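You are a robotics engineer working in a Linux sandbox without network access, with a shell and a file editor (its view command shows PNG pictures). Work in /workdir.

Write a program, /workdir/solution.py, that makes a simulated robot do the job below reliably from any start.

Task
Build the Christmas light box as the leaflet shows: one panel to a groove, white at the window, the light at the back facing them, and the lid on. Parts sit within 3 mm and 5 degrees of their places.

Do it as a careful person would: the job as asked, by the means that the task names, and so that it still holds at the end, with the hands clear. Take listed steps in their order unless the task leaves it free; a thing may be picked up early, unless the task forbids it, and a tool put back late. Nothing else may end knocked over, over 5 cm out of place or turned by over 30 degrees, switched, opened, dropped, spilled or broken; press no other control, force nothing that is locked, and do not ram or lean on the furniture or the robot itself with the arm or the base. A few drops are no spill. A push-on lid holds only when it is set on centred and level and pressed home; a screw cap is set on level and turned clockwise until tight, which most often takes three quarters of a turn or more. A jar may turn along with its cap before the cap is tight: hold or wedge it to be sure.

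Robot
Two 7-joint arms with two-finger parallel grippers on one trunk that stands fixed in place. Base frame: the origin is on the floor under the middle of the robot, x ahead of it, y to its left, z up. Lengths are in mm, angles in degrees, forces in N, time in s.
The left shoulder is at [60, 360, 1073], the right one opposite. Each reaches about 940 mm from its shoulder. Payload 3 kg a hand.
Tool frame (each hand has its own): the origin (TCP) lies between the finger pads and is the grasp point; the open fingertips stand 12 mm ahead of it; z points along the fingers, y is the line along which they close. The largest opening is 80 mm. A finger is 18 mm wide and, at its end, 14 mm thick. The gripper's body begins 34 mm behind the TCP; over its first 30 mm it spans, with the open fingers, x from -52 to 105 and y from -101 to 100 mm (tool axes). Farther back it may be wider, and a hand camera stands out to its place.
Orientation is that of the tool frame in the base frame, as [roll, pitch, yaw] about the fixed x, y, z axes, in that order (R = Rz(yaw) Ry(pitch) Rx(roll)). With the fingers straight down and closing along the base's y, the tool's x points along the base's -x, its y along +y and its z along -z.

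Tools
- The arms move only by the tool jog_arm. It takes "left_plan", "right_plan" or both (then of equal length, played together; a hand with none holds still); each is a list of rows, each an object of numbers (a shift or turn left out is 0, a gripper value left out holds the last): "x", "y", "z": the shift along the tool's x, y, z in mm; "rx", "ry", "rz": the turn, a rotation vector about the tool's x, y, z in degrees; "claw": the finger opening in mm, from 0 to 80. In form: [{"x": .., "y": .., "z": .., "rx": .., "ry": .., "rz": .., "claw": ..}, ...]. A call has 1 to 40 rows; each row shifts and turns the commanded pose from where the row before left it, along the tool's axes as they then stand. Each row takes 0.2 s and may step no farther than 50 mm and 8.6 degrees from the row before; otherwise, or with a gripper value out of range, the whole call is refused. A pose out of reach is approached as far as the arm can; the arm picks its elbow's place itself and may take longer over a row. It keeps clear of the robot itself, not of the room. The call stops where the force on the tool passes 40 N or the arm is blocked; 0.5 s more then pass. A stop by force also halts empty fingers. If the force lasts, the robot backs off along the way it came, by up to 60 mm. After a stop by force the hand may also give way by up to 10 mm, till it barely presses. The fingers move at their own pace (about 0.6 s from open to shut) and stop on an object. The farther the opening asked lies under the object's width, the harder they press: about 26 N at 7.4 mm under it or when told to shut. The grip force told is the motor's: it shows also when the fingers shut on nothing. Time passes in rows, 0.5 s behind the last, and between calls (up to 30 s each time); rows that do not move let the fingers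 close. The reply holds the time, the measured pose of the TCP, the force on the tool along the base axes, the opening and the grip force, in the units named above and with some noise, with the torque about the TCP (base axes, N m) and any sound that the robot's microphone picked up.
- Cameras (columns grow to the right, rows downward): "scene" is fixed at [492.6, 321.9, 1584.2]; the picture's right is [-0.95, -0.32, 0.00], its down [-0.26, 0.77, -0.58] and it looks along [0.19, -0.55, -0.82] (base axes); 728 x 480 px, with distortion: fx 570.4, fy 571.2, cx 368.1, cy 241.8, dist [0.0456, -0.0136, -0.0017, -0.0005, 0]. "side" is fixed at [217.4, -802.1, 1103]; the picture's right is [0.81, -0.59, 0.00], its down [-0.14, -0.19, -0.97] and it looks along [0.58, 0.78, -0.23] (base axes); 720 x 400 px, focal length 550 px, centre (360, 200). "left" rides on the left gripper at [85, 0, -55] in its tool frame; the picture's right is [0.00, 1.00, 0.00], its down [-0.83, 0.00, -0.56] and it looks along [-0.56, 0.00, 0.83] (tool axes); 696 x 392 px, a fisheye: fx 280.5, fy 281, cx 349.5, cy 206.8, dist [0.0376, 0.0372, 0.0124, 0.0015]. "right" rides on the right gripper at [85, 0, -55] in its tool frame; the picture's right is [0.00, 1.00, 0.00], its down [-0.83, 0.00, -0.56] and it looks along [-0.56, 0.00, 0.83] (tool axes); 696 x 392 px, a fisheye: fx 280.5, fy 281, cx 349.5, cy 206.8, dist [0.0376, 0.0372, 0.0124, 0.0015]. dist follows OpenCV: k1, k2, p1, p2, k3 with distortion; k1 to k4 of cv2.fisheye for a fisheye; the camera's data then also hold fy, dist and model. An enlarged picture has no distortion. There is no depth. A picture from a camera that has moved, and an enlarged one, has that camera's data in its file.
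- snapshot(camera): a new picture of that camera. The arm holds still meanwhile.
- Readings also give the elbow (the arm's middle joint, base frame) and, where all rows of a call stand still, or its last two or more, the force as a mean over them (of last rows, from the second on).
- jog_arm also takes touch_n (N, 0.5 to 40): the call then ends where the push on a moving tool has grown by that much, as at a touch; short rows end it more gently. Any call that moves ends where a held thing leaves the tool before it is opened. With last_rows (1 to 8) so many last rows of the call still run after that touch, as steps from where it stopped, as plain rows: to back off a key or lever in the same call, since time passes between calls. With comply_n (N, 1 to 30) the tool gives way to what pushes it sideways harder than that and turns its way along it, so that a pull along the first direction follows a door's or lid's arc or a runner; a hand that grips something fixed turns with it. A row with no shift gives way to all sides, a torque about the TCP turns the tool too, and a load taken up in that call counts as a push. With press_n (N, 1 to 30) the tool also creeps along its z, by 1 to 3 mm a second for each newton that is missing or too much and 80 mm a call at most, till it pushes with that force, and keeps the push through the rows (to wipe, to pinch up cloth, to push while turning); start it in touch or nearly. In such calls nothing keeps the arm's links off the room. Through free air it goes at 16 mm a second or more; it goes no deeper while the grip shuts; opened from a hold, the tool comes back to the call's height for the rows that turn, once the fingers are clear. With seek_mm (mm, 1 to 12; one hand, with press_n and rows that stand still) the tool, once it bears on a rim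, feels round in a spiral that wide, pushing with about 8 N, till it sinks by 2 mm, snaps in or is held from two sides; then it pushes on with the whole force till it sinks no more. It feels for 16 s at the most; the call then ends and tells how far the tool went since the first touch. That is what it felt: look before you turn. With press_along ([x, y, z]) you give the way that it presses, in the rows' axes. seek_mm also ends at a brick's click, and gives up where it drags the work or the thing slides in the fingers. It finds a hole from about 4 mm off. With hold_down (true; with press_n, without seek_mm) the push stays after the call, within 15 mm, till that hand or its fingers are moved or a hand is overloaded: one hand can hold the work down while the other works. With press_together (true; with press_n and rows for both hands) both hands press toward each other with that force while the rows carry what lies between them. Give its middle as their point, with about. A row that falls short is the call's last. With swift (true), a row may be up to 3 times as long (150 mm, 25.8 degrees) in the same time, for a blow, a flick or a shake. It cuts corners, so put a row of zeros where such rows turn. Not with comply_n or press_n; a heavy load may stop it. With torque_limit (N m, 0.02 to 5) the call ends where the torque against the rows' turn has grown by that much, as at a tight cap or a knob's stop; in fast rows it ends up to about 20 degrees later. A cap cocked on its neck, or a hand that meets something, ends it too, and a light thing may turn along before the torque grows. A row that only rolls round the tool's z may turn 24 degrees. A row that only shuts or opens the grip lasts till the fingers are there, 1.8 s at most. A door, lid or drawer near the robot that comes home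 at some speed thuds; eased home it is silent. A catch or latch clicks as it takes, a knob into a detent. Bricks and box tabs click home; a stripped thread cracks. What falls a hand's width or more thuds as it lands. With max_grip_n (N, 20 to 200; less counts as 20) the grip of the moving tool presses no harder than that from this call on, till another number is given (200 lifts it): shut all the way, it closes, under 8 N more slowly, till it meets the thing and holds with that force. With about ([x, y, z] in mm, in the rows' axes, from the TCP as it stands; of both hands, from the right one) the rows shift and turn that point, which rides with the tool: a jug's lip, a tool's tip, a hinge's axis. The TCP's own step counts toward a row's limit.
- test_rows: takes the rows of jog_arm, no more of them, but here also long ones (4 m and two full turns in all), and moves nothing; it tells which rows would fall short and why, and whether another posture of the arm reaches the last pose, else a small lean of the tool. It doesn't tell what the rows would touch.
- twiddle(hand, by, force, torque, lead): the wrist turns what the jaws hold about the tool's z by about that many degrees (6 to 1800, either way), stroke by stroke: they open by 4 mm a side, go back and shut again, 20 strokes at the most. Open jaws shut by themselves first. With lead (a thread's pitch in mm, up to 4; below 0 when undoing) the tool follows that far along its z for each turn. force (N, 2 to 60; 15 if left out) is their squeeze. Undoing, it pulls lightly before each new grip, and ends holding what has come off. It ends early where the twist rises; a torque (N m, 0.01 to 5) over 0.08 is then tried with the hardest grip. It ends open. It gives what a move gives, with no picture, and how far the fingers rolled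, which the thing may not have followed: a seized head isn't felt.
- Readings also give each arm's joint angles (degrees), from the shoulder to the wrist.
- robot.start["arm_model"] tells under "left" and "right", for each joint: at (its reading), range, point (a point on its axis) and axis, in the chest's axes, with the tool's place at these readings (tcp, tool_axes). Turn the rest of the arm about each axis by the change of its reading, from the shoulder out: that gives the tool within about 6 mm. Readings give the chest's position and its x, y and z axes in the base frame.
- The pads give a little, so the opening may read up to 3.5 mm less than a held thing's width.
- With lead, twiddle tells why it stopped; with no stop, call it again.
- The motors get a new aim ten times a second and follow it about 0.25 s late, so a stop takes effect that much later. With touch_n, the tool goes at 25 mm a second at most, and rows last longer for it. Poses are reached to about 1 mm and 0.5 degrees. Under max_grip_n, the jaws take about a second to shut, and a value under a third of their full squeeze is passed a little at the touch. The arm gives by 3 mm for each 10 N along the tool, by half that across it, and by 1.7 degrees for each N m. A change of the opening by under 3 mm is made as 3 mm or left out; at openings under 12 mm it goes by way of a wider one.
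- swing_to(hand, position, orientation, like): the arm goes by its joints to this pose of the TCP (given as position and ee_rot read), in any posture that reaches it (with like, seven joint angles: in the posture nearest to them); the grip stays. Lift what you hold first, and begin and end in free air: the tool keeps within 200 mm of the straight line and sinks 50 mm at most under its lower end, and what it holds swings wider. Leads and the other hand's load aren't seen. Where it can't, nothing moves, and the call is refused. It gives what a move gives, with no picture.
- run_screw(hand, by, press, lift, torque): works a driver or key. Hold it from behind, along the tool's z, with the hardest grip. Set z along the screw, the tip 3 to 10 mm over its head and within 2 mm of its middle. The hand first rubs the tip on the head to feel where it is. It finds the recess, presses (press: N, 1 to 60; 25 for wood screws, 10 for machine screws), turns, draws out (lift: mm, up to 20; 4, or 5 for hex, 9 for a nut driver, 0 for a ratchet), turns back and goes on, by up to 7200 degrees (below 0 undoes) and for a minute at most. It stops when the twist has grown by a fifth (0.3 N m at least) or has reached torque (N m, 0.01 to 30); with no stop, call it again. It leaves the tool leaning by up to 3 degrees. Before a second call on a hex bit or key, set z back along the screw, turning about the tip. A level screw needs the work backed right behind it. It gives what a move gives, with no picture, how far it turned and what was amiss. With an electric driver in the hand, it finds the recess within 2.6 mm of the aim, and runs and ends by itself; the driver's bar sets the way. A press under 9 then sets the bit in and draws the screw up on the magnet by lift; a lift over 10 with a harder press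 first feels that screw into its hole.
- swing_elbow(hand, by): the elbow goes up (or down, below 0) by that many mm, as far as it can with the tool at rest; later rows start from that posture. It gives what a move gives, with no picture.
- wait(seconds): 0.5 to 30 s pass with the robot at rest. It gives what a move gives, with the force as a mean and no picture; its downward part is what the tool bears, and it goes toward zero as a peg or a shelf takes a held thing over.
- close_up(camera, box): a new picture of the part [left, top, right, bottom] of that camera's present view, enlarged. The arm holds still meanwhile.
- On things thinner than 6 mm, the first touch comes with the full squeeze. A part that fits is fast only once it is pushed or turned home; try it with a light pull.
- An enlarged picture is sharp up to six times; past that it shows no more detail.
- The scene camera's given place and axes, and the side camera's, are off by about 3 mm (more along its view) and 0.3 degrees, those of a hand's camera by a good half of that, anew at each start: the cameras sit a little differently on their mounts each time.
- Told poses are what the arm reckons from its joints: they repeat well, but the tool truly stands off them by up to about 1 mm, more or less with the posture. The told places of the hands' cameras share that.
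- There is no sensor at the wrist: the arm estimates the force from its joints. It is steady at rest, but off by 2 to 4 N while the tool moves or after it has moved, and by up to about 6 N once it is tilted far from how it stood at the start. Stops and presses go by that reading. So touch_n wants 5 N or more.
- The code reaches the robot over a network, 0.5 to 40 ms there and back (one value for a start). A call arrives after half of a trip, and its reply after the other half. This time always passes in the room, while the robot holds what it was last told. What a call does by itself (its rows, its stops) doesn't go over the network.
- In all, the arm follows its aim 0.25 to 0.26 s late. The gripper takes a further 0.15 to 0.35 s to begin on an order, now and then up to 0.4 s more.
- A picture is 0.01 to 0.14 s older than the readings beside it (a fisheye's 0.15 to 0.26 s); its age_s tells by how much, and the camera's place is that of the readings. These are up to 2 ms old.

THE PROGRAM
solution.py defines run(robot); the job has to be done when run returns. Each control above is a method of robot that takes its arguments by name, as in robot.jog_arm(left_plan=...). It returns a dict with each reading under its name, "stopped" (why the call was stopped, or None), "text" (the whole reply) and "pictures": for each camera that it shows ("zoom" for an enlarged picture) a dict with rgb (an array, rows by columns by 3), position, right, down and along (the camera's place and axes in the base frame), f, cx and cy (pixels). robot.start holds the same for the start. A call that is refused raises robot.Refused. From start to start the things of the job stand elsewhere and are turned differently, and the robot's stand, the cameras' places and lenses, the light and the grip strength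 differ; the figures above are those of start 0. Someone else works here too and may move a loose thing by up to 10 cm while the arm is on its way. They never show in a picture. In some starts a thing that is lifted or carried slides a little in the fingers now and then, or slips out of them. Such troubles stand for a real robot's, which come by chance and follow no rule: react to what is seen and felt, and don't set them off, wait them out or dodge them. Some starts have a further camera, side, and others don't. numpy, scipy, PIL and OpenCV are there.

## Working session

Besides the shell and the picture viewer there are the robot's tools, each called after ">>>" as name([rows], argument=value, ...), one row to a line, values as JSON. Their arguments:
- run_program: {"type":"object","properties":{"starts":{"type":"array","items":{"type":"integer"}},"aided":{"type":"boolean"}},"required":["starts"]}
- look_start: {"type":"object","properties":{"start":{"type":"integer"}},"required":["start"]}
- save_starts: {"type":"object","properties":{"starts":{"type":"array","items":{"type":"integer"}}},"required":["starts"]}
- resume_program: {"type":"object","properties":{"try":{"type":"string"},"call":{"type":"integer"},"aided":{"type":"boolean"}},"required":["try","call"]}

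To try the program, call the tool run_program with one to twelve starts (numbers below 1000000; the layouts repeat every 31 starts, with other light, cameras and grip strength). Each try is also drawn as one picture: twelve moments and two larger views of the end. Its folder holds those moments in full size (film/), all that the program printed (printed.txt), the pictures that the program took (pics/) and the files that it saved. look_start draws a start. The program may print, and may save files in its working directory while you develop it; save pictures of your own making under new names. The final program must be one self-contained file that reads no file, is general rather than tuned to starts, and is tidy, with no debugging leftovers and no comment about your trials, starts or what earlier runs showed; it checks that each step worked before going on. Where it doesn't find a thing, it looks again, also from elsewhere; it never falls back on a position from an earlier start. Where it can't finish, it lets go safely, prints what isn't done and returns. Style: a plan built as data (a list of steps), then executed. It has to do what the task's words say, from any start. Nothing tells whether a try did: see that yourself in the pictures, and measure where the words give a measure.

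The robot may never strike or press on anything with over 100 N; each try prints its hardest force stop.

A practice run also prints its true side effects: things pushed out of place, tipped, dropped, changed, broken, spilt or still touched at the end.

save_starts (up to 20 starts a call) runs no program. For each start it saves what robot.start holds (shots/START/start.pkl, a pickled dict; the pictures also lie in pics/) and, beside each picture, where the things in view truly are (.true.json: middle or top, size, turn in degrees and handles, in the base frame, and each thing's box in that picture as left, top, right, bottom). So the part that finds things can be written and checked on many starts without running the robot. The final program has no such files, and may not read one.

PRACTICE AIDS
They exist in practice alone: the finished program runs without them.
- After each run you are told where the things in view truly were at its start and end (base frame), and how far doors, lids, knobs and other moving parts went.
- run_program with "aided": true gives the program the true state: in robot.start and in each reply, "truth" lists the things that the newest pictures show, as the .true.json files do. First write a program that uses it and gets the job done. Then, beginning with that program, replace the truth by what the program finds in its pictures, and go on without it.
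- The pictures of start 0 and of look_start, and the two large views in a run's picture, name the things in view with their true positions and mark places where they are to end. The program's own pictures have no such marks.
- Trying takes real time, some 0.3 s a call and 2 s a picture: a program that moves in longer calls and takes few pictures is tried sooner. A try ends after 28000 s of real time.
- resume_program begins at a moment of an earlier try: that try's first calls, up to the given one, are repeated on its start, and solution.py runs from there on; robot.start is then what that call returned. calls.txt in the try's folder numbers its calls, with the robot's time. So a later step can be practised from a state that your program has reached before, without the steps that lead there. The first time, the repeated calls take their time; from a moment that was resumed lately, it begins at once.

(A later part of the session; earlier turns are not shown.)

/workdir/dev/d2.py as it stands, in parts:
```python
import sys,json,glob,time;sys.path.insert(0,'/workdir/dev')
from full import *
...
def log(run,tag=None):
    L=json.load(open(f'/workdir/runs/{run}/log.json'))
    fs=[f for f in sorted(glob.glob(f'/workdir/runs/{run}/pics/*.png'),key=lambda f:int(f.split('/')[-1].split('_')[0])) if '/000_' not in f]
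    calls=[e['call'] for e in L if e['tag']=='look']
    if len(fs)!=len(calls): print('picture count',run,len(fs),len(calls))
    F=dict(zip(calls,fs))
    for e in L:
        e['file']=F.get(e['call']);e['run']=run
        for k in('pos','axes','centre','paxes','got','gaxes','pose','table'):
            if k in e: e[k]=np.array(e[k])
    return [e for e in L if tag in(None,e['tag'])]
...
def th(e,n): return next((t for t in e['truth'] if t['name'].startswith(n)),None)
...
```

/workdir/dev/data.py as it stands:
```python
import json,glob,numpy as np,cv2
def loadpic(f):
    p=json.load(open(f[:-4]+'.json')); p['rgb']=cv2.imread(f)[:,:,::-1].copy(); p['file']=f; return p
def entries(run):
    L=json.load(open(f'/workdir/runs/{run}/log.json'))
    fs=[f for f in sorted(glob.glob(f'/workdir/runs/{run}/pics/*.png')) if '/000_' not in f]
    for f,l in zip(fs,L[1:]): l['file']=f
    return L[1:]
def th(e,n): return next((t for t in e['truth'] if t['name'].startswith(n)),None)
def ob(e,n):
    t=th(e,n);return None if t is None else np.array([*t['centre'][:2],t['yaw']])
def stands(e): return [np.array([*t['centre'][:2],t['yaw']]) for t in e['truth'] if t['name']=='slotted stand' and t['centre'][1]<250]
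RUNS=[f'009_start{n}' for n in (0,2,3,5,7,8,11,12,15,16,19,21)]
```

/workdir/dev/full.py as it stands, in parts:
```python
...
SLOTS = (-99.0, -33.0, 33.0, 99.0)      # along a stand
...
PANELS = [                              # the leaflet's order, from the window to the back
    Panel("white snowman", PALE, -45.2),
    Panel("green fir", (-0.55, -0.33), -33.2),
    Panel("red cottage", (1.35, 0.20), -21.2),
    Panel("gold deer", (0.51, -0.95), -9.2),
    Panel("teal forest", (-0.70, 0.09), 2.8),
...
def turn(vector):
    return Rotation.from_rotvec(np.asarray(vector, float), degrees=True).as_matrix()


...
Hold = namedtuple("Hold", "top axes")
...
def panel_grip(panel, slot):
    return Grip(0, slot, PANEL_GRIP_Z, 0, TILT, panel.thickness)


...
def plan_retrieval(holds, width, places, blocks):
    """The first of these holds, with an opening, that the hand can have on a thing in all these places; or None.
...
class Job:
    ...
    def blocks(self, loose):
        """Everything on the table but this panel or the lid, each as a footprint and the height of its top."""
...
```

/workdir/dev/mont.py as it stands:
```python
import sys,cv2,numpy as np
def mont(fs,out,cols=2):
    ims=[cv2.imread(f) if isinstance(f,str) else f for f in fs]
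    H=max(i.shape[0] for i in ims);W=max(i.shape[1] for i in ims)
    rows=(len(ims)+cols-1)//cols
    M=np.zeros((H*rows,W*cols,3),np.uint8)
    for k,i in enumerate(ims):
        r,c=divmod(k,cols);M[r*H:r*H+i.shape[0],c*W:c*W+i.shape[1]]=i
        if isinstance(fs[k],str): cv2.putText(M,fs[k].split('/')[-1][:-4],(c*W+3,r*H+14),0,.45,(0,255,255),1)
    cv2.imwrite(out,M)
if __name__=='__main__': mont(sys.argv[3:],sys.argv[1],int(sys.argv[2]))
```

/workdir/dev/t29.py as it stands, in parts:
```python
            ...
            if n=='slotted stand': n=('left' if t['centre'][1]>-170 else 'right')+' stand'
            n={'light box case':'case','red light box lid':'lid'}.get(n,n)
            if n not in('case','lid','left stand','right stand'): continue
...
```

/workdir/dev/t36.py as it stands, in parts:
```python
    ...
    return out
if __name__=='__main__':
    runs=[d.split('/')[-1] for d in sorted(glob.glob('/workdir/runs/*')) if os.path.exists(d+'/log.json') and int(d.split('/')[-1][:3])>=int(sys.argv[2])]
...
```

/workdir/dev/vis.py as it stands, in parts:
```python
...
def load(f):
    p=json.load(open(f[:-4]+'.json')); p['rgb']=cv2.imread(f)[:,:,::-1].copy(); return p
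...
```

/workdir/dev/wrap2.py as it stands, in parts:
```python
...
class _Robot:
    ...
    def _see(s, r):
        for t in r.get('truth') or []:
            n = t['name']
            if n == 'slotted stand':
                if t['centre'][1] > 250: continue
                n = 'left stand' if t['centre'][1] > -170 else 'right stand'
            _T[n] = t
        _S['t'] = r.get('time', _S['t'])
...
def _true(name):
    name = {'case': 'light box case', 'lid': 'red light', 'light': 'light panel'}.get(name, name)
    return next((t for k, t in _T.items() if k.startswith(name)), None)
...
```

View /workdir/w/shapes.png

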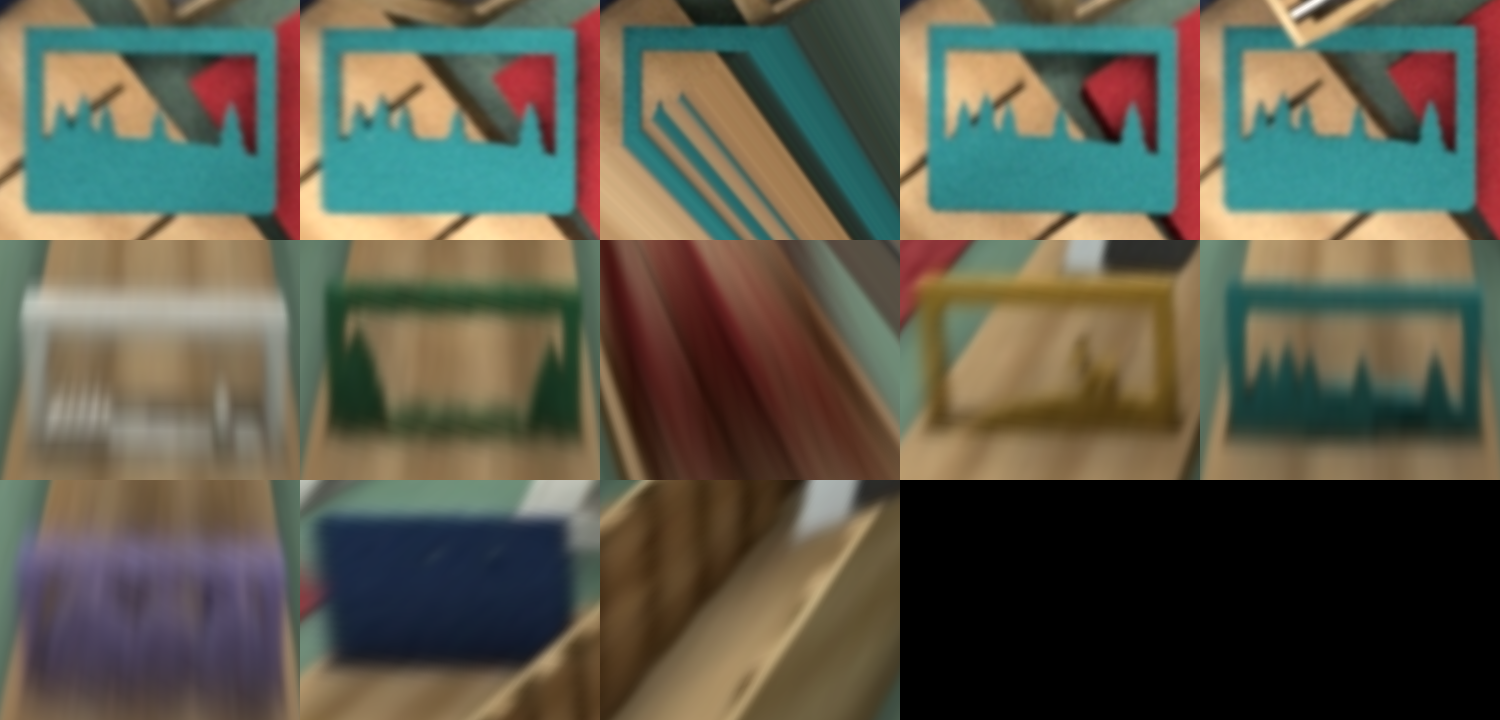

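```bash
cd /workdir; cat > dev/t41.py <<'E'
import sys; sys.path.insert(0,'/workdir/dev')
from d2 import *
class R: start=dict(right_position=[0,0,0],right_ee_rot=[0,0,0],right_width=0,left_position=[0,0,0],left_ee_rot=[0,0,0],left_width=0)
def job_from(truth, loose):
    job=Job(R()); T={t['name']:t for t in truth}
    P=lambda t:np.array([*t['centre'][:2],t['yaw']])
    job.case.pose=P(T['light box case']); job.lid.pose=P(T['red light box lid'])
    st=sorted([t for t in truth if t['name']=='slotted stand'],key=lambda t:t['centre'][1])
    for s,t in zip(job.stands,st): s.pose=P(t)
    for p,(s,k) in zip(PANELS,[(1,0),(0,2),(0,0),(1,2),(1,1),(0,1),(1,3),(0,3)]):
        if PANELS.index(p)>=PANELS.index(loose): job.slots[p]=job.stands[s],panel_grip(p,SLOTS[k])
    return job
def pinch(x,z,spin,tilt,face):
    axes=turn([0,tilt,0])@turn([0,0,spin])@turn([90*face,0,0])
    return Hold(np.array([0,0,11-9*abs(np.sin(np.radians(tilt)))])-axes@(x,0,z),axes)
def feasible(job,panel,mid,q):
    top=mid-46*q[:,2]; out=[]; B=job.blocks(panel)
    B=[(f,h-(4 if h<765 else 0)) for f,h in B]
    for name,x,z,spins in [('top',a,6,(0,180)) for a in (0,20,-20,40,-40)]+[('side',s*58,23,(90,270)) for s in(-1,1)]:
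        for spin in spins:
            for tilt in (0,15,-15,30,-30):
                for face in (1,-1):
                    if plan_retrieval([pinch(x,z,spin,tilt,face)],12,[(top,q)],B): out.append((name,x,spin,tilt))
    return out
if __name__=='__main__':
    for run in sorted(os.path.basename(d) for d in glob.glob('/workdir/runs/0[123]*') if os.path.exists(d+'/log.json')) if (os:=__import__('os')) else 0:
        seen=set()
        for e in json.load(open(f'/workdir/runs/{run}/log.json')):
            if e['tag'] not in('locate',) or e['name']=='lid' or e['name'] in seen: continue
            t=th(e,e['name']); q=np.array(e['q'])
            if t and t['tilt']>62 and abs(q[2,2])<0.5:
                seen.add(e['name']); panel=next(p for p in PANELS if p.name==e['name'])
                f=feasible(job_from(e['truth'],panel),panel,np.array(t['centre']),q)
                print(run,panel.name,t['centre'],t['tilt'],len(f),f[:6])
E
python dev/t41.py
```

```text
016_start93 red cottage [723.0, -231.0, 812.0] 75 3 [('top', -20, 180, 30), ('top', -40, 0, -30), ('top', -40, 180, 30)]
016_start98 white snowman [766.0, -139.0, 799.0] 89 0 []
017_start102 green fir [691.0, -170.0, 755.0] 90 0 []
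017_start108 white snowman [651.0, -132.0, 764.0] 72 0 []
017_start93 red cottage [655.0, -193.0, 755.0] 90 1 [('top', -40, 180, 30)]
017_start98 white snowman [765.0, -58.0, 839.0] 90 16 [('top', 0, 0, 0), ('top', 0, 0, 15), ('top', 0, 180, 0), ('top', 0, 180, -15), ('top', 0, 180, -30), ('top', 20, 0, 0)]
031_start403 green fir [702.0, -337.0, 761.0] 90 0 []
034_start451 teal forest [690.0, -69.0, 761.0] 90 0 []
```

>>> run_program(starts=[559,564,566,569,573,575,579,581,584,585,587,588])

```text
start 559: the program ran to its end; ended at 285 s after 238 calls; force stops 0; side effects: none; picture: runs/036_start559/film.png
truly, at the start (base frame, mm): light box case middle [783.0, -155.0, 789.0], turned -92.0 degrees; white snowman panel middle [626.0, 4.0, 793.0], turned -90.0 degrees; green fir panel middle [763.0, -362.0, 793.0], turned -100.0 degrees; red cottage panel middle [633.0, -340.0, 793.0], turned -100.0 degrees; gold deer panel middle [758.0, 4.0, 793.0], turned -90.0 degrees; teal forest panel middle [692.0, 4.0, 793.0], turned -90.0 degrees; purple mountain panel middle [698.0, -351.0, 793.0], turned -100.0 degrees; blue sky panel middle [823.0, 4.0, 793.0], turned -90.0 degrees; light panel middle [831.0, -373.0, 793.0], turned -100.0 degrees; red light box lid middle [635.0, -173.0, 757.0], turned -93.0 degrees; slotted stand middle [727.0, 4.0, 750.0], turned -90.0 degrees; tiny present middle [610.0, 230.0, 754.0], turned -90.0 degrees; model lamp post middle [675.0, 230.0, 775.0], turned -90.0 degrees; gold tree middle [745.0, 230.0, 777.0], turned -90.0 degrees; battery tea light middle [610.0, 300.0, 760.0], turned -90.0 degrees; snowman figure middle [680.0, 305.0, 770.0], turned -90.0 degrees
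truly, at the end (base frame, mm): light box case middle [783.0, -156.0, 789.0], turned -91.0 degrees; white snowman panel middle [737.0, -156.0, 791.0], turned -91.0 degrees; green fir panel middle [750.0, -155.0, 791.0], turned -91.0 degrees; red cottage panel middle [762.0, -156.0, 791.0], turned -91.0 degrees; gold deer panel middle [774.0, -156.0, 791.0], turned -91.0 degrees; teal forest panel middle [785.0, -156.0, 791.0], turned -91.0 degrees; purple mountain panel middle [797.0, -156.0, 791.0], turned -91.0 degrees; blue sky panel middle [810.0, -157.0, 791.0], turned -91.0 degrees; light panel middle [826.0, -157.0, 791.0], turned -91.0 degrees; red light box lid middle [782.0, -156.0, 844.0], turned -91.0 degrees; slotted stand middle [733.0, -357.0, 750.0], turned -100.0 degrees; low wall middle [707.0, 675.0, 774.0], turned -90.0 degrees
The light box is built.

start 564: the program ran to its end; ended at 351 s after 252 calls; force stops 0; side effects: none; picture: runs/036_start564/film.png
truly, at the start (base frame, mm): light box case middle [801.0, -151.0, 789.0], turned 46.0 degrees; white snowman panel middle [613.0, 80.0, 793.0], turned -104.0 degrees; green fir panel middle [758.0, -368.0, 793.0], turned -97.0 degrees; red cottage panel middle [627.0, -353.0, 793.0], turned -97.0 degrees; gold deer panel middle [741.0, 48.0, 793.0], turned -104.0 degrees; teal forest panel middle [677.0, 64.0, 793.0], turned -104.0 degrees; purple mountain panel middle [692.0, -360.0, 793.0], turned -97.0 degrees; blue sky panel middle [805.0, 32.0, 793.0], turned -104.0 degrees; light panel middle [826.0, -376.0, 793.0], turned -97.0 degrees; red light box lid middle [619.0, -167.0, 757.0], turned 73.0 degrees; low wall middle [707.0, 675.0, 774.0],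 turned -90.0 degrees; slotted stand middle [727.0, -365.0, 750.0], turned -97.0 degrees; battery tea light middle [610.0, 300.0, 760.0], turned -90.0 degrees; low wall middle [753.0, 675.0, 774.0], turned -90.0 degrees; wall stand middle [730.0, 675.0, 749.0], turned -90.0 degrees; snowy base middle [755.0, 470.0, 749.0], turned -90.0 degrees
truly, at the end (base frame, mm): light box case middle [753.0, -152.0, 789.0], turned 27.0 degrees; white snowman panel middle [774.0, -192.0, 791.0], turned 27.0 degrees; green fir panel middle [769.0, -181.0, 791.0], turned 28.0 degrees; red cottage panel middle [763.0, -170.0, 791.0], turned 27.0 degrees; gold deer panel middle [757.0, -159.0, 791.0], turned 27.0 degrees; teal forest panel middle [752.0, -149.0, 791.0], turned 27.0 degrees; purple mountain panel middle [746.0, -139.0, 791.0], turned 28.0 degrees; blue sky panel middle [741.0, -128.0, 791.0], turned 27.0 degrees; light panel middle [733.0, -113.0, 791.0], turned 27.0 degrees; red light box lid middle [754.0, -151.0, 844.0], turned 27.0 degrees; slotted stand middle [727.0, -365.0, 750.0], turned -97.0 degrees; low wall middle [707.0, 675.0, 774.0], turned -90.0 degrees; battery tea light middle [610.0, 300.0, 760.0], turned -90.0 degrees; low wall middle [753.0, 675.0, 774.0], turned -90.0 degrees; wall stand middle [730.0, 675.0, 749.0], turned -90.0 degrees; snowy base middle [755.0, 470.0, 749.0], turned -90.0 degrees
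The light box is built.

start 566: the program ran to its end; ended at 321 s after 254 calls; force stops 0; side effects: none; picture: runs/036_start566/film.png
truly, at the start (base frame, mm): light box case middle [812.0, -147.0, 789.0], turned -78.0 degrees; white snowman panel middle [672.0, 48.0, 793.0], turned -86.0 degrees; green fir panel middle [755.0, -332.0, 793.0], turned -97.0 degrees; red cottage panel middle [624.0, -315.0, 793.0], turned -97.0 degrees; gold deer panel middle [804.0, 56.0, 793.0], turned -86.0 degrees; teal forest panel middle [738.0, 52.0, 793.0], turned -86.0 degrees; purple mountain panel middle [690.0, -324.0, 793.0], turned -97.0 degrees; blue sky panel middle [870.0, 60.0, 793.0], turned -86.0 degrees; light panel middle [823.0, -341.0, 793.0], turned -97.0 degrees; red light box lid middle [633.0, -115.0, 757.0], turned 12.0 degrees; slotted stand middle [725.0, -328.0, 750.0], turned -97.0 degrees; tiny present middle [610.0, 230.0, 754.0], turned -90.0 degrees; model lamp post middle [675.0, 230.0, 775.0], turned -90.0 degrees
truly, at the end (base frame, mm): light box case middle [784.0, -151.0, 789.0], turned -88.0 degrees; white snowman panel middle [739.0, -152.0, 791.0], turned -88.0 degrees; green fir panel middle [751.0, -152.0, 791.0], turned -88.0 degrees; red cottage panel middle [763.0, -152.0, 791.0], turned -88.0 degrees; gold deer panel middle [775.0, -152.0, 791.0], turned -88.0 degrees; teal forest panel middle [787.0, -151.0, 791.0], turned -88.0 degrees; purple mountain panel middle [799.0, -151.0, 791.0], turned -88.0 degrees; blue sky panel middle [811.0, -150.0, 791.0], turned -88.0 degrees; light panel middle [828.0, -149.0, 791.0], turned -88.0 degrees; red light box lid middle [784.0, -151.0,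 844.0], turned 92.0 degrees; slotted stand middle [724.0, -328.0, 750.0], turned -97.0 degrees; low wall middle [707.0, 675.0, 774.0], turned -90.0 degrees
The light box is built.

start 569: the program ran to its end; ended at 360 s after 254 calls; force stops 0; side effects: none; picture: runs/036_start569/film.png
truly, at the start (base frame, mm): light box case middle [856.0, -229.0, 789.0], turned 91.0 degrees; white snowman panel middle [650.0, 20.0, 793.0], turned -98.0 degrees; green fir panel middle [763.0, -423.0, 793.0], turned -94.0 degrees; red cottage panel middle [632.0, -413.0, 793.0], turned -94.0 degrees; gold deer panel middle [781.0, 1.0, 793.0], turned -98.0 degrees; teal forest panel middle [716.0, 10.0, 793.0], turned -98.0 degrees; purple mountain panel middle [698.0, -418.0, 793.0], turned -94.0 degrees; blue sky panel middle [846.0, -9.0, 793.0], turned -98.0 degrees; light panel middle [832.0, -428.0, 793.0], turned -94.0 degrees; red light box lid middle [682.0, -244.0, 757.0], turned -77.0 degrees; slotted stand middle [751.0, 5.0, 750.0], turned -98.0 degrees; model lamp post middle [725.0, 180.0, 775.0], turned -90.0 degrees; tiny present middle [660.0, 180.0, 754.0], turned -90.0 degrees; gold tree middle [795.0, 180.0, 777.0], turned -90.0 degrees; battery tea light middle [660.0, 250.0, 760.0], turned -90.0 degrees; snowman figure middle [730.0, 255.0, 770.0], turned -90.0 degrees
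truly, at the end (base frame, mm): light box case middle [804.0, -236.0, 789.0], turned 112.0 degrees; white snowman panel middle [846.0, -220.0, 791.0], turned 112.0 degrees; green fir panel middle [835.0, -224.0, 791.0], turned 112.0 degrees; red cottage panel middle [824.0, -229.0, 791.0], turned 112.0 degrees; gold deer panel middle [813.0, -233.0, 791.0], turned 112.0 degrees; teal forest panel middle [802.0, -238.0, 791.0], turned 112.0 degrees; purple mountain panel middle [790.0, -242.0, 791.0], turned 112.0 degrees; blue sky panel middle [780.0, -246.0, 791.0], turned 112.0 degrees; light panel middle [764.0, -253.0, 791.0], turned 112.0 degrees; red light box lid middle [804.0, -236.0, 844.0], turned -68.0 degrees; slotted stand middle [733.0, -421.0, 750.0], turned -94.0 degrees
The light box is built.

start 573: the program ran to its end; ended at 343 s after 279 calls; force stops 0; side effects: none; picture: runs/036_start573/film.png
truly, at the start (base frame, mm): light box case middle [814.0, -151.0, 789.0], turned -49.0 degrees; white snowman panel middle [588.0, 66.0, 793.0], turned -97.0 degrees; green fir panel middle [745.0, -336.0, 793.0], turned -89.0 degrees; red cottage panel middle [613.0, -339.0, 793.0], turned -89.0 degrees; gold deer panel middle [719.0, 51.0, 793.0], turned -97.0 degrees; teal forest panel middle [654.0, 58.0, 793.0], turned -97.0 degrees; purple mountain panel middle [679.0, -338.0, 793.0], turned -89.0 degrees; blue sky panel middle [785.0, 43.0, 793.0], turned -97.0 degrees; light panel middle [813.0, -335.0, 793.0], turned -89.0 degrees; red light box lid middle [636.0, -130.0, 757.0], turned -86.0 degrees; slotted stand middle [714.0, -337.0, 750.0], turned -89.0 degrees; model lamp post middle [675.0, 230.0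, 775.0], turned -90.0 degrees; tiny present middle [610.0, 230.0, 754.0], turned -90.0 degrees; slotted stand middle [689.0, 54.0, 750.0], turned -97.0 degrees; gold tree middle [745.0, 230.0, 777.0], turned -90.0 degrees; snowman figure middle [680.0, 305.0, 770.0], turned -90.0 degrees
truly, at the end (base frame, mm): light box case middle [777.0, -176.0, 789.0], turned -68.0 degrees; white snowman panel middle [735.0, -192.0, 791.0], turned -68.0 degrees; green fir panel middle [746.0, -188.0, 791.0], turned -68.0 degrees; red cottage panel middle [757.0, -183.0, 791.0], turned -68.0 degrees; gold deer panel middle [768.0, -178.0, 791.0], turned -68.0 degrees; teal forest panel middle [779.0, -174.0, 791.0], turned -68.0 degrees; purple mountain panel middle [790.0, -170.0, 791.0], turned -69.0 degrees; blue sky panel middle [802.0, -166.0, 791.0], turned -68.0 degrees; light panel middle [817.0, -159.0, 791.0], turned -68.0 degrees; red light box lid middle [777.0, -176.0, 844.0], turned -68.0 degrees; slotted stand middle [714.0, -337.0, 750.0], turned -89.0 degrees; low wall middle [707.0, 675.0, 774.0], turned -90.0 degrees
Setback while trying to put the blue sky panel in: the panel caught on the case.
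The light box is built.

start 575: the program ran to its end; ended at 332 s after 270 calls; force stops 0; side effects: none; picture: runs/036_start575/film.png
truly, at the start (base frame, mm): light box case middle [784.0, -163.0, 789.0], turned -92.0 degrees; white snowman panel middle [618.0, -7.0, 793.0], turned -85.0 degrees; green fir panel middle [756.0, -330.0, 793.0], turned -91.0 degrees; red cottage panel middle [624.0, -327.0, 793.0], turned -91.0 degrees; gold deer panel middle [750.0, 5.0, 793.0], turned -85.0 degrees; teal forest panel middle [684.0, -1.0, 793.0], turned -85.0 degrees; purple mountain panel middle [690.0, -328.0, 793.0], turned -91.0 degrees; blue sky panel middle [815.0, 11.0, 793.0], turned -85.0 degrees; light panel middle [824.0, -331.0, 793.0], turned -91.0 degrees; red light box lid middle [640.0, -165.0, 757.0], turned -90.0 degrees; tiny present middle [610.0, 230.0, 754.0], turned -90.0 degrees; model lamp post middle [675.0, 230.0, 775.0], turned -90.0 degrees; battery tea light middle [610.0, 300.0, 760.0], turned -90.0 degrees; gold tree middle [745.0, 230.0, 777.0], turned -90.0 degrees; snowman figure middle [680.0, 305.0, 770.0], turned -90.0 degrees; slotted stand middle [719.0, 2.0, 750.0], turned -85.0 degrees
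truly, at the end (base frame, mm): light box case middle [784.0, -168.0, 789.0], turned -91.0 degrees; white snowman panel middle [739.0, -166.0, 791.0], turned -91.0 degrees; green fir panel middle [751.0, -167.0, 791.0], turned -91.0 degrees; red cottage panel middle [763.0, -167.0, 791.0], turned -91.0 degrees; gold deer panel middle [775.0, -167.0, 791.0], turned -91.0 degrees; teal forest panel middle [787.0, -168.0, 791.0], turned -91.0 degrees; purple mountain panel middle [799.0, -168.0, 791.0], turned -91.0 degrees; blue sky panel middle [811.0, -169.0, 791.0], turned -91.0 degrees; light panel middle [827.0, -168.0, 791.0], turned -91.0 degrees; red light box lid middle [785.0, -167.0, 844.0], turned -91.0 degrees; slotted stand middle [726.0, -329.0, 750.0], turned -91.0 degrees; low wall middle [707.0, 675.0, 774.0], turned -90.0 degrees
Setback while trying to put the light panel in: stopped in row 4 (right hand): the held thing left the tool; the commanded pose is now the measured one.
The light box is built.

start 579: the program ran to its end; ended at 346 s after 259 calls; force stops 0; side effects: none; picture: runs/036_start579/film.png
truly, at the start (base frame, mm): light box case middle [790.0, -167.0, 789.0], turned -176.0 degrees; white snowman panel middle [652.0, 23.0, 793.0], turned -76.0 degrees; green fir panel middle [740.0, -361.0, 793.0], turned -79.0 degrees; red cottage panel middle [611.0, -386.0, 793.0], turned -79.0 degrees; gold deer panel middle [780.0, 55.0, 793.0], turned -76.0 degrees; teal forest panel middle [716.0, 39.0, 793.0], turned -76.0 degrees; purple mountain panel middle [676.0, -373.0, 793.0], turned -79.0 degrees; blue sky panel middle [844.0, 71.0, 793.0], turned -76.0 degrees; light panel middle [808.0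, -348.0, 793.0], turned -79.0 degrees; red light box lid middle [641.0, -181.0, 757.0], turned -92.0 degrees; slotted stand middle [751.0, 48.0, 750.0], turned -76.0 degrees; tiny present middle [610.0, 230.0, 754.0], turned -90.0 degrees; model lamp post middle [675.0, 230.0, 775.0], turned -90.0 degrees; gold tree middle [745.0, 230.0, 777.0], turned -90.0 degrees; battery tea light middle [610.0, 300.0, 760.0], turned -90.0 degrees; slotted stand middle [710.0, -366.0, 750.0], turned -79.0 degrees
truly, at the end (base frame, mm): light box case middle [784.0, -169.0, 789.0], turned -175.0 degrees; white snowman panel middle [781.0, -123.0, 791.0], turned -176.0 degrees; green fir panel middle [781.0, -135.0, 791.0], turned -175.0 degrees; red cottage panel middle [783.0, -148.0, 791.0], turned -175.0 degrees; gold deer panel middle [784.0, -159.0, 791.0], turned -175.0 degrees; teal forest panel middle [785.0, -172.0, 791.0], turned -175.0 degrees; purple mountain panel middle [785.0, -184.0, 791.0], turned -175.0 degrees; blue sky panel middle [786.0, -195.0, 791.0], turned -175.0 degrees; light panel middle [788.0, -212.0, 791.0], turned -175.0 degrees; red light box lid middle [784.0, -169.0, 844.0], turned 5.0 degrees; slotted stand middle [710.0, -366.0, 750.0], turned -79.0 degrees; low wall middle [707.0, 675.0, 774.0], turned -90.0 degrees
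Setback while trying to put the blue sky panel in: the panel seems to have turned in the fingers.
The light box is built.

start 581: the program ran to its end; ended at 343 s after 270 calls; force stops 0; side effects: none; picture: runs/036_start581/film.png
truly, at the start (base frame, mm): light box case middle [792.0, -149.0, 789.0], turned -92.0 degrees; white snowman panel middle [674.0, 40.0, 793.0], turned -86.0 degrees; green fir panel middle [791.0, -355.0, 793.0], turned -95.0 degrees; red cottage panel middle [659.0, -344.0, 793.0], turned -95.0 degrees; gold deer panel middle [805.0, 49.0, 793.0], turned -86.0 degrees; teal forest panel middle [739.0, 45.0, 793.0], turned -86.0 degrees; purple mountain panel middle [725.0, -350.0, 793.0], turned -95.0 degrees; blue sky panel middle [871.0, 54.0, 793.0], turned -86.0 degrees; light panel middle [859.0, -361.0, 793.0], turned -95.0 degrees; red light box lid middle [648.0, -164.0, 757.0], turned -95.0 degrees; model lamp post middle [675.0, 230.0, 775.0], turned -90.0 degrees; tiny present middle [610.0, 230.0, 754.0], turned -90.0 degrees; gold tree middle [745.0, 230.0, 777.0], turned -90.0 degrees; slotted stand middle [775.0, 47.0, 750.0], turned -86.0 degrees; snowman figure middle [680.0, 305.0, 770.0], turned -90.0 degrees; battery tea light middle [610.0, 300.0, 760.0], turned -90.0 degrees
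truly, at the end (base frame, mm): light box case middle [788.0, -155.0, 789.0], turned -91.0 degrees; white snowman panel middle [743.0, -154.0, 791.0], turned -91.0 degrees; green fir panel middle [755.0, -154.0, 791.0], turned -91.0 degrees; red cottage panel middle [767.0, -155.0, 791.0], turned -91.0 degrees; gold deer panel middle [780.0, -155.0, 791.0], turned -91.0 degrees; teal forest panel middle [791.0, -155.0, 791.0], turned -91.0 degrees; purple mountain panel middle [803.0, -155.0, 791.0], turned -91.0 degrees; blue sky panel middle [815.0, -155.0, 791.0], turned -91.0 degrees; light panel middle [831.0, -155.0, 791.0], turned -91.0 degrees; red light box lid middle [788.0, -156.0, 844.0], turned -91.0 degrees; slotted stand middle [761.0, -353.0, 750.0], turned -95.0 degrees; low wall middle [707.0, 675.0, 774.0], turned -90.0 degrees
Setback while trying to put the light panel in: stopped in row 6 (right hand): the held thing left the tool; the commanded pose is now the measured one.
The light box is built.

start 584: the program ran to its end; ended at 331 s after 246 calls; force stops 0; side effects: none; picture: runs/036_start584/film.png
truly, at the start (base frame, mm): light box case middle [801.0, -106.0, 789.0], turned 174.0 degrees; white snowman panel middle [668.0, 97.0, 793.0], turned -88.0 degrees; green fir panel middle [799.0, -334.0, 793.0], turned -93.0 degrees; red cottage panel middle [667.0, -326.0, 793.0], turned -93.0 degrees; gold deer panel middle [800.0, 101.0, 793.0], turned -88.0 degrees; teal forest panel middle [734.0, 99.0, 793.0], turned -88.0 degrees; purple mountain panel middle [733.0, -330.0, 793.0], turned -93.0 degrees; blue sky panel middle [866.0, 102.0, 793.0], turned -88.0 degrees; light panel middle [867.0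, -338.0, 793.0], turned -93.0 degrees; red light box lid middle [646.0, -111.0, 757.0], turned -97.0 degrees; model lamp post middle [675.0, 280.0, 775.0], turned -90.0 degrees; tiny present middle [610.0, 280.0, 754.0], turned -90.0 degrees; gold tree middle [745.0, 280.0, 777.0], turned -90.0 degrees; slotted stand middle [770.0, 100.0, 750.0], turned -88.0 degrees; snowman figure middle [680.0, 355.0, 770.0], turned -90.0 degrees; battery tea light middle [610.0, 350.0, 760.0], turned -90.0 degrees
truly, at the end (base frame, mm): light box case middle [795.0, -104.0, 789.0], turned 175.0 degrees; white snowman panel middle [800.0, -59.0, 791.0], turned 175.0 degrees; green fir panel middle [798.0, -71.0, 791.0], turned 175.0 degrees; red cottage panel middle [797.0, -83.0, 791.0], turned 175.0 degrees; gold deer panel middle [796.0, -95.0, 791.0], turned 175.0 degrees; teal forest panel middle [795.0, -107.0, 791.0], turned 175.0 degrees; purple mountain panel middle [794.0, -119.0, 791.0], turned 175.0 degrees; blue sky panel middle [793.0, -130.0, 791.0], turned 175.0 degrees; light panel middle [791.0, -147.0, 791.0], turned 175.0 degrees; red light box lid middle [795.0, -104.0, 844.0], turned -5.0 degrees; slotted stand middle [749.0, -331.0, 750.0], turned -93.0 degrees; battery tea light middle [610.0, 350.0, 760.0], turned -90.0 degrees
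The light box is built.

start 585: the program ran to its end; ended at 358 s after 282 calls; force stops 0; side effects: none; picture: runs/036_start585/film.png
truly, at the start (base frame, mm): light box case middle [800.0, -184.0, 789.0], turned -82.0 degrees; white snowman panel middle [661.0, 25.0, 793.0], turned -98.0 degrees; green fir panel middle [753.0, -367.0, 793.0], turned -80.0 degrees; red cottage panel middle [623.0, -389.0, 793.0], turned -80.0 degrees; gold deer panel middle [792.0, 7.0, 793.0], turned -98.0 degrees; teal forest panel middle [727.0, 16.0, 793.0], turned -98.0 degrees; purple mountain panel middle [688.0, -378.0, 793.0], turned -80.0 degrees; blue sky panel middle [857.0, -2.0, 793.0], turned -98.0 degrees; light panel middle [820.0, -355.0, 793.0], turned -80.0 degrees; red light box lid middle [621.0, -170.0, 757.0], turned 14.0 degrees; model lamp post middle [675.0, 230.0, 775.0], turned -90.0 degrees; gold tree middle [745.0, 230.0, 777.0], turned -90.0 degrees; slotted stand middle [762.0, 11.0, 750.0], turned -98.0 degrees; tiny present middle [610.0, 230.0, 754.0], turned -90.0 degrees; red roof middle [840.0, 215.0, 774.0], turned -90.0 degrees; snowman figure middle [680.0, 305.0, 770.0], turned -90.0 degrees
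truly, at the end (base frame, mm): light box case middle [793.0, -188.0, 789.0], turned -87.0 degrees; white snowman panel middle [747.0, -190.0, 791.0], turned -87.0 degrees; green fir panel middle [760.0, -190.0, 791.0], turned -87.0 degrees; red cottage panel middle [772.0, -189.0, 791.0], turned -87.0 degrees; gold deer panel middle [784.0, -188.0, 791.0], turned -87.0 degrees; teal forest panel middle [795.0, -188.0, 791.0], turned -87.0 degrees; purple mountain panel middle [807.0, -187.0, 791.0], turned -87.0 degrees; blue sky panel middle [819.0, -186.0, 791.0], turned -86.0 degrees; light panel middle [836.0, -185.0, 791.0], turned -87.0 degrees; red light box lid middle [793.0, -188.0, 844.0], turned 93.0 degrees; slotted stand middle [723.0, -372.0, 750.0], turned -80.0 degrees; low wall middle [707.0, 675.0, 774.0], turned -90.0 degrees
Setback while trying to put the blue sky panel in: stopped in row 4 (right hand): the held thing left the tool; the commanded pose is now the measured one.
The light box is built.

start 587: the program ran to its end; ended at 314 s after 254 calls; force stops 0; side effects: none; picture: runs/036_start587/film.png
truly, at the start (base frame, mm): light box case middle [821.0, -156.0, 789.0], turned -101.0 degrees; white snowman panel middle [608.0, 29.0, 793.0], turned -83.0 degrees; green fir panel middle [801.0, -350.0, 793.0], turned -98.0 degrees; red cottage panel middle [670.0, -330.0, 793.0], turned -98.0 degrees; gold deer panel middle [739.0, 44.0, 793.0], turned -83.0 degrees; teal forest panel middle [673.0, 37.0, 793.0], turned -83.0 degrees; purple mountain panel middle [736.0, -340.0, 793.0], turned -98.0 degrees; blue sky panel middle [804.0, 52.0, 793.0], turned -83.0 degrees; light panel middle [869.0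, -360.0, 793.0], turned -98.0 degrees; red light box lid middle [663.0, -150.0, 757.0], turned -95.0 degrees; model lamp post middle [675.0, 230.0, 775.0], turned -90.0 degrees; tiny present middle [610.0, 230.0, 754.0], turned -90.0 degrees; slotted stand middle [709.0, 41.0, 750.0], turned -83.0 degrees; gold tree middle [745.0, 230.0, 777.0], turned -90.0 degrees; snowman figure middle [680.0, 305.0, 770.0], turned -90.0 degrees; battery tea light middle [610.0, 300.0, 760.0], turned -90.0 degrees
truly, at the end (base frame, mm): light box case middle [802.0, -162.0, 789.0], turned -105.0 degrees; white snowman panel middle [759.0, -150.0, 791.0], turned -105.0 degrees; green fir panel middle [771.0, -153.0, 791.0], turned -105.0 degrees; red cottage panel middle [783.0, -156.0, 791.0], turned -105.0 degrees; gold deer panel middle [794.0, -160.0, 791.0], turned -105.0 degrees; teal forest panel middle [805.0, -163.0, 791.0], turned -105.0 degrees; purple mountain panel middle [817.0, -166.0, 791.0], turned -106.0 degrees; blue sky panel middle [828.0, -169.0, 791.0], turned -105.0 degrees; light panel middle [845.0, -173.0, 791.0], turned -105.0 degrees; red light box lid middle [803.0, -163.0, 844.0], turned -105.0 degrees; slotted stand middle [752.0, -343.0, 750.0], turned -98.0 degrees; low wall middle [707.0, 675.0, 774.0], turned -90.0 degrees
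The light box is built.

start 588: the program ran to its end; ended at 363 s after 254 calls; force stops 0; side effects: none; picture: runs/036_start588/film.png
truly, at the start (base frame, mm): light box case middle [831.0, -189.0, 789.0], turned 92.0 degrees; white snowman panel middle [608.0, 7.0, 793.0], turned -93.0 degrees; green fir panel middle [714.0, -359.0, 793.0], turned -93.0 degrees; red cottage panel middle [583.0, -352.0, 793.0], turned -93.0 degrees; gold deer panel middle [740.0, -1.0, 793.0], turned -93.0 degrees; teal forest panel middle [674.0, 3.0, 793.0], turned -93.0 degrees; purple mountain panel middle [649.0, -355.0, 793.0], turned -93.0 degrees; blue sky panel middle [806.0, -4.0, 793.0], turned -93.0 degrees; light panel middle [783.0, -362.0, 793.0], turned -93.0 degrees; red light box lid middle [655.0, -180.0, 757.0], turned -109.0 degrees; slotted stand middle [710.0, 1.0, 750.0], turned -93.0 degrees; slotted stand middle [684.0, -357.0, 750.0], turned -93.0 degrees; tiny present middle [610.0, 230.0, 754.0], turned -90.0 degrees; model lamp post middle [675.0, 230.0, 775.0], turned -90.0 degrees; gold tree middle [745.0, 230.0, 777.0], turned -90.0 degrees; battery tea light middle [610.0, 300.0, 760.0], turned -90.0 degrees
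truly, at the end (base frame, mm): light box case middle [791.0, -198.0, 789.0], turned 108.0 degrees; white snowman panel middle [834.0, -184.0, 791.0], turned 108.0 degrees; green fir panel middle [822.0, -187.0, 791.0], turned 108.0 degrees; red cottage panel middle [810.0, -191.0, 791.0], turned 108.0 degrees; gold deer panel middle [799.0, -195.0, 791.0], turned 108.0 degrees; teal forest panel middle [788.0, -199.0, 791.0], turned 108.0 degrees; purple mountain panel middle [777.0, -203.0, 791.0], turned 108.0 degrees; blue sky panel middle [765.0, -206.0, 791.0], turned 108.0 degrees; light panel middle [749.0, -211.0, 791.0], turned 108.0 degrees; red light box lid middle [791.0, -198.0, 844.0], turned -72.0 degrees; slotted stand middle [685.0, -357.0, 750.0], turned -93.0 degrees; low wall middle [707.0, 675.0, 774.0], turned -90.0 degrees
The light box is built.
```

```bash
cd /workdir; ls runs/036_start581 runs/036_start581/film | head -40; cmp solution.py dev/full_v4.py && echo same; python - <<'E'
import numpy as np
# true end places as told after each try: case, eight panels, lid (x, y, yaw); all panels at z 791, lids at z 844
R={
500:"794 -162 -94;749 -159 -94;761 -160 -94;773 -160 -94;785 -161 -94;797 -162 -94;809 -163 -94;821 -163 -94;838 -164 -94;793 -162 -94",
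503:"781 -198 -89;736 -198 -89;748 -199 -88;760 -198 -88;772 -198 -88;784 -197 -89;796 -197 -89;808 -197 -89;824 -197 -89;781 -197 -88",
506:"785 -162 -88;740 -164 -88;752 -163 -88;764 -163 -88;776 -162 -88;788 -163 -88;800 -162 -88;812 -162 -88;828 -160 -88;784 -163 -88",
509:"799 -154 -102;754 -144 -102;766 -147 -102;778 -149 -102;790 -151 -102;802 -154 -102;813 -156 -102;825 -159 -102;841 -162 -102;799 -153 79",
512:"805 -189 -104;761 -178 -104;773 -181 -104;785 -185 -104;797 -188 -104;808 -190 -104;820 -193 -104;831 -196 -104;847 -200 -104;805 -190 -104",
515:"752 -168 -33;727 -206 -34;734 -196 -34;741 -186 -34;747 -175 -33;754 -166 -33;760 -155 -33;767 -145 -33;776 -131 -33;751 -169 -33",
518:"760 -144 97;805 -138 97;793 -140 97;781 -142 97;769 -144 97;757 -144 97;745 -147 97;734 -148 97;717 -150 97;760 -145 -83",
521:"769 -202 11;777 -247 11;775 -235 11;773 -223 11;770 -211 11;769 -199 11;766 -188 11;763 -176 11;761 -160 11;769 -203 11",
524:"780 -112 -93;735 -109 -93;747 -110 -93;759 -111 -93;771 -111 -93;783 -112 -93;795 -113 -92;807 -113 -93;823 -114 -93;780 -112 -93",
527:"814 -157 -129;779 -128 -129;788 -136 -129;798 -143 -129;807 -150 -129;816 -158 -129;826 -166 -129;835 -174 -129;848 -184 -129;814 -158 -129",
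529:"799 -204 -148;775 -166 -148;782 -176 -148;788 -187 -147;795 -197 -148;801 -207 -147;808 -217 -148;814 -227 -148;823 -240 -148;799 -204 -148",
559:"783 -156 -91;737 -156 -91;750 -155 -91;762 -156 -91;774 -156 -91;785 -156 -91;797 -156 -91;810 -157 -91;826 -157 -91;782 -156 -91",
564:"753 -152 27;774 -192 27;769 -181 28;763 -170 27;757 -159 27;752 -149 27;746 -139 28;741 -128 27;733 -113 27;754 -151 27",
566:"784 -151 -88;739 -152 -88;751 -152 -88;763 -152 -88;775 -152 -88;787 -151 -88;799 -151 -88;811 -150 -88;828 -149 -88;784 -151 92",
569:"804 -236 112;846 -220 112;835 -224 112;824 -229 112;813 -233 112;802 -238 112;790 -242 112;780 -246 112;764 -253 112;804 -236 -68",
573:"777 -176 -68;735 -192 -68;746 -188 -68;757 -183 -68;768 -178 -68;779 -174 -68;790 -170 -69;802 -166 -68;817 -159 -68;777 -176 -68",
575:"784 -168 -91;739 -166 -91;751 -167 -91;763 -167 -91;775 -167 -91;787 -168 -91;799 -168 -91;811 -169 -91;827 -168 -91;785 -167 -91",
579:"784 -169 -175;781 -123 -176;781 -135 -175;783 -148 -175;784 -159 -175;785 -172 -175;785 -184 -175;786 -195 -175;788 -212 -175;784 -169 5",
581:"788 -155 -91;743 -154 -91;755 -154 -91;767 -155 -91;780 -155 -91;791 -155 -91;803 -155 -91;815 -155 -91;831 -155 -91;788 -156 -91",
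584:"795 -104 175;800 -59 175;798 -71 175;797 -83 175;796 -95 175;795 -107 175;794 -119 175;793 -130 175;791 -147 175;795 -104 -5",
585:"793 -188 -87;747 -190 -87;760 -190 -87;772 -189 -87;784 -188 -87;795 -188 -87;807 -187 -87;819 -186 -86;836 -185 -87;793 -188 93",
587:"802 -162 -105;759 -150 -105;771 -153 -105;783 -156 -105;794 -160 -105;805 -163 -105;817 -166 -106;828 -169 -105;845 -173 -105;803 -163 -105",
588:"791 -198 108;834 -184 108;822 -187 108;810 -191 108;799 -195 108;788 -199 108;777 -203 108;765 -206 108;749 -211 108;791 -198 -72"}
G=[-45.2,-33.2,-21.2,-9.2,2.8,14.8,26.8,43.4,0]; worst=[]
for k,s in R.items():
    a=np.array([list(map(float,t.split())) for t in s.split(';')]); c=a[0]; n=np.array([-np.sin(np.radians(c[2])),np.cos(np.radians(c[2]))])
    d=np.linalg.norm(a[1:,:2]-c[:2]-np.outer(G,n),axis=1); per=np.array([360]*8+[180]); y=np.abs((a[1:,2]-c[2]+per/2)%per-per/2)
    worst.append((d.max(),y.max()))
print(len(R),'tries; worst offset mm, worst turn deg:',np.max(worst,0).round(1))
E
grep -h Setback runs/03[56]_*/printed.txt | cut -d: -f2- | sed 's/row [0-9]*/row/' | cut -c1-70 | sort | uniq -c
```

```text
runs/036_start581:
calls.txt
film
film.png
pics
printed.txt
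solution.py

runs/036_start581/film:
00_0s.png
01_26s.png
02_55s.png
03_73s.png
04_91s.png
05_115s.png
06_137s.png
07_171s.png
08_202s.png
09_246s.png
10_309s.png
11_343s.png
same
23 tries; worst offset mm, worst turn deg: [1.6 1. ]
      5  stopped in row (right hand): the held thing left the tool; the comman
      5  the fingers closed to 0.0 mm, not on the 2.0 mm expected.
      3  the panel caught on the case.
      1  the panel seems to have turned in the fingers.
```

View /workdir/runs/036_start581/film.png

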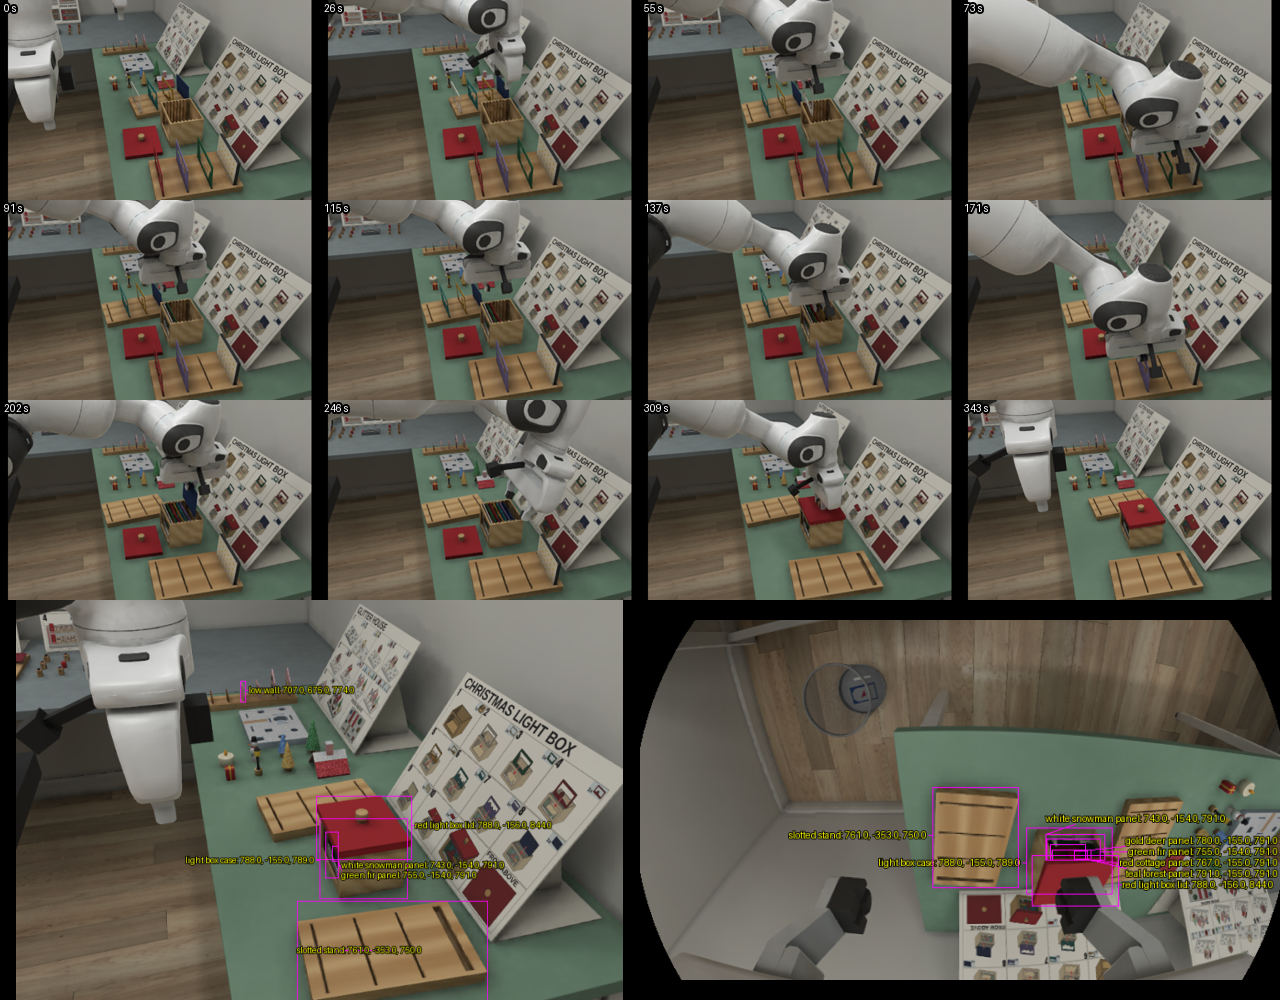

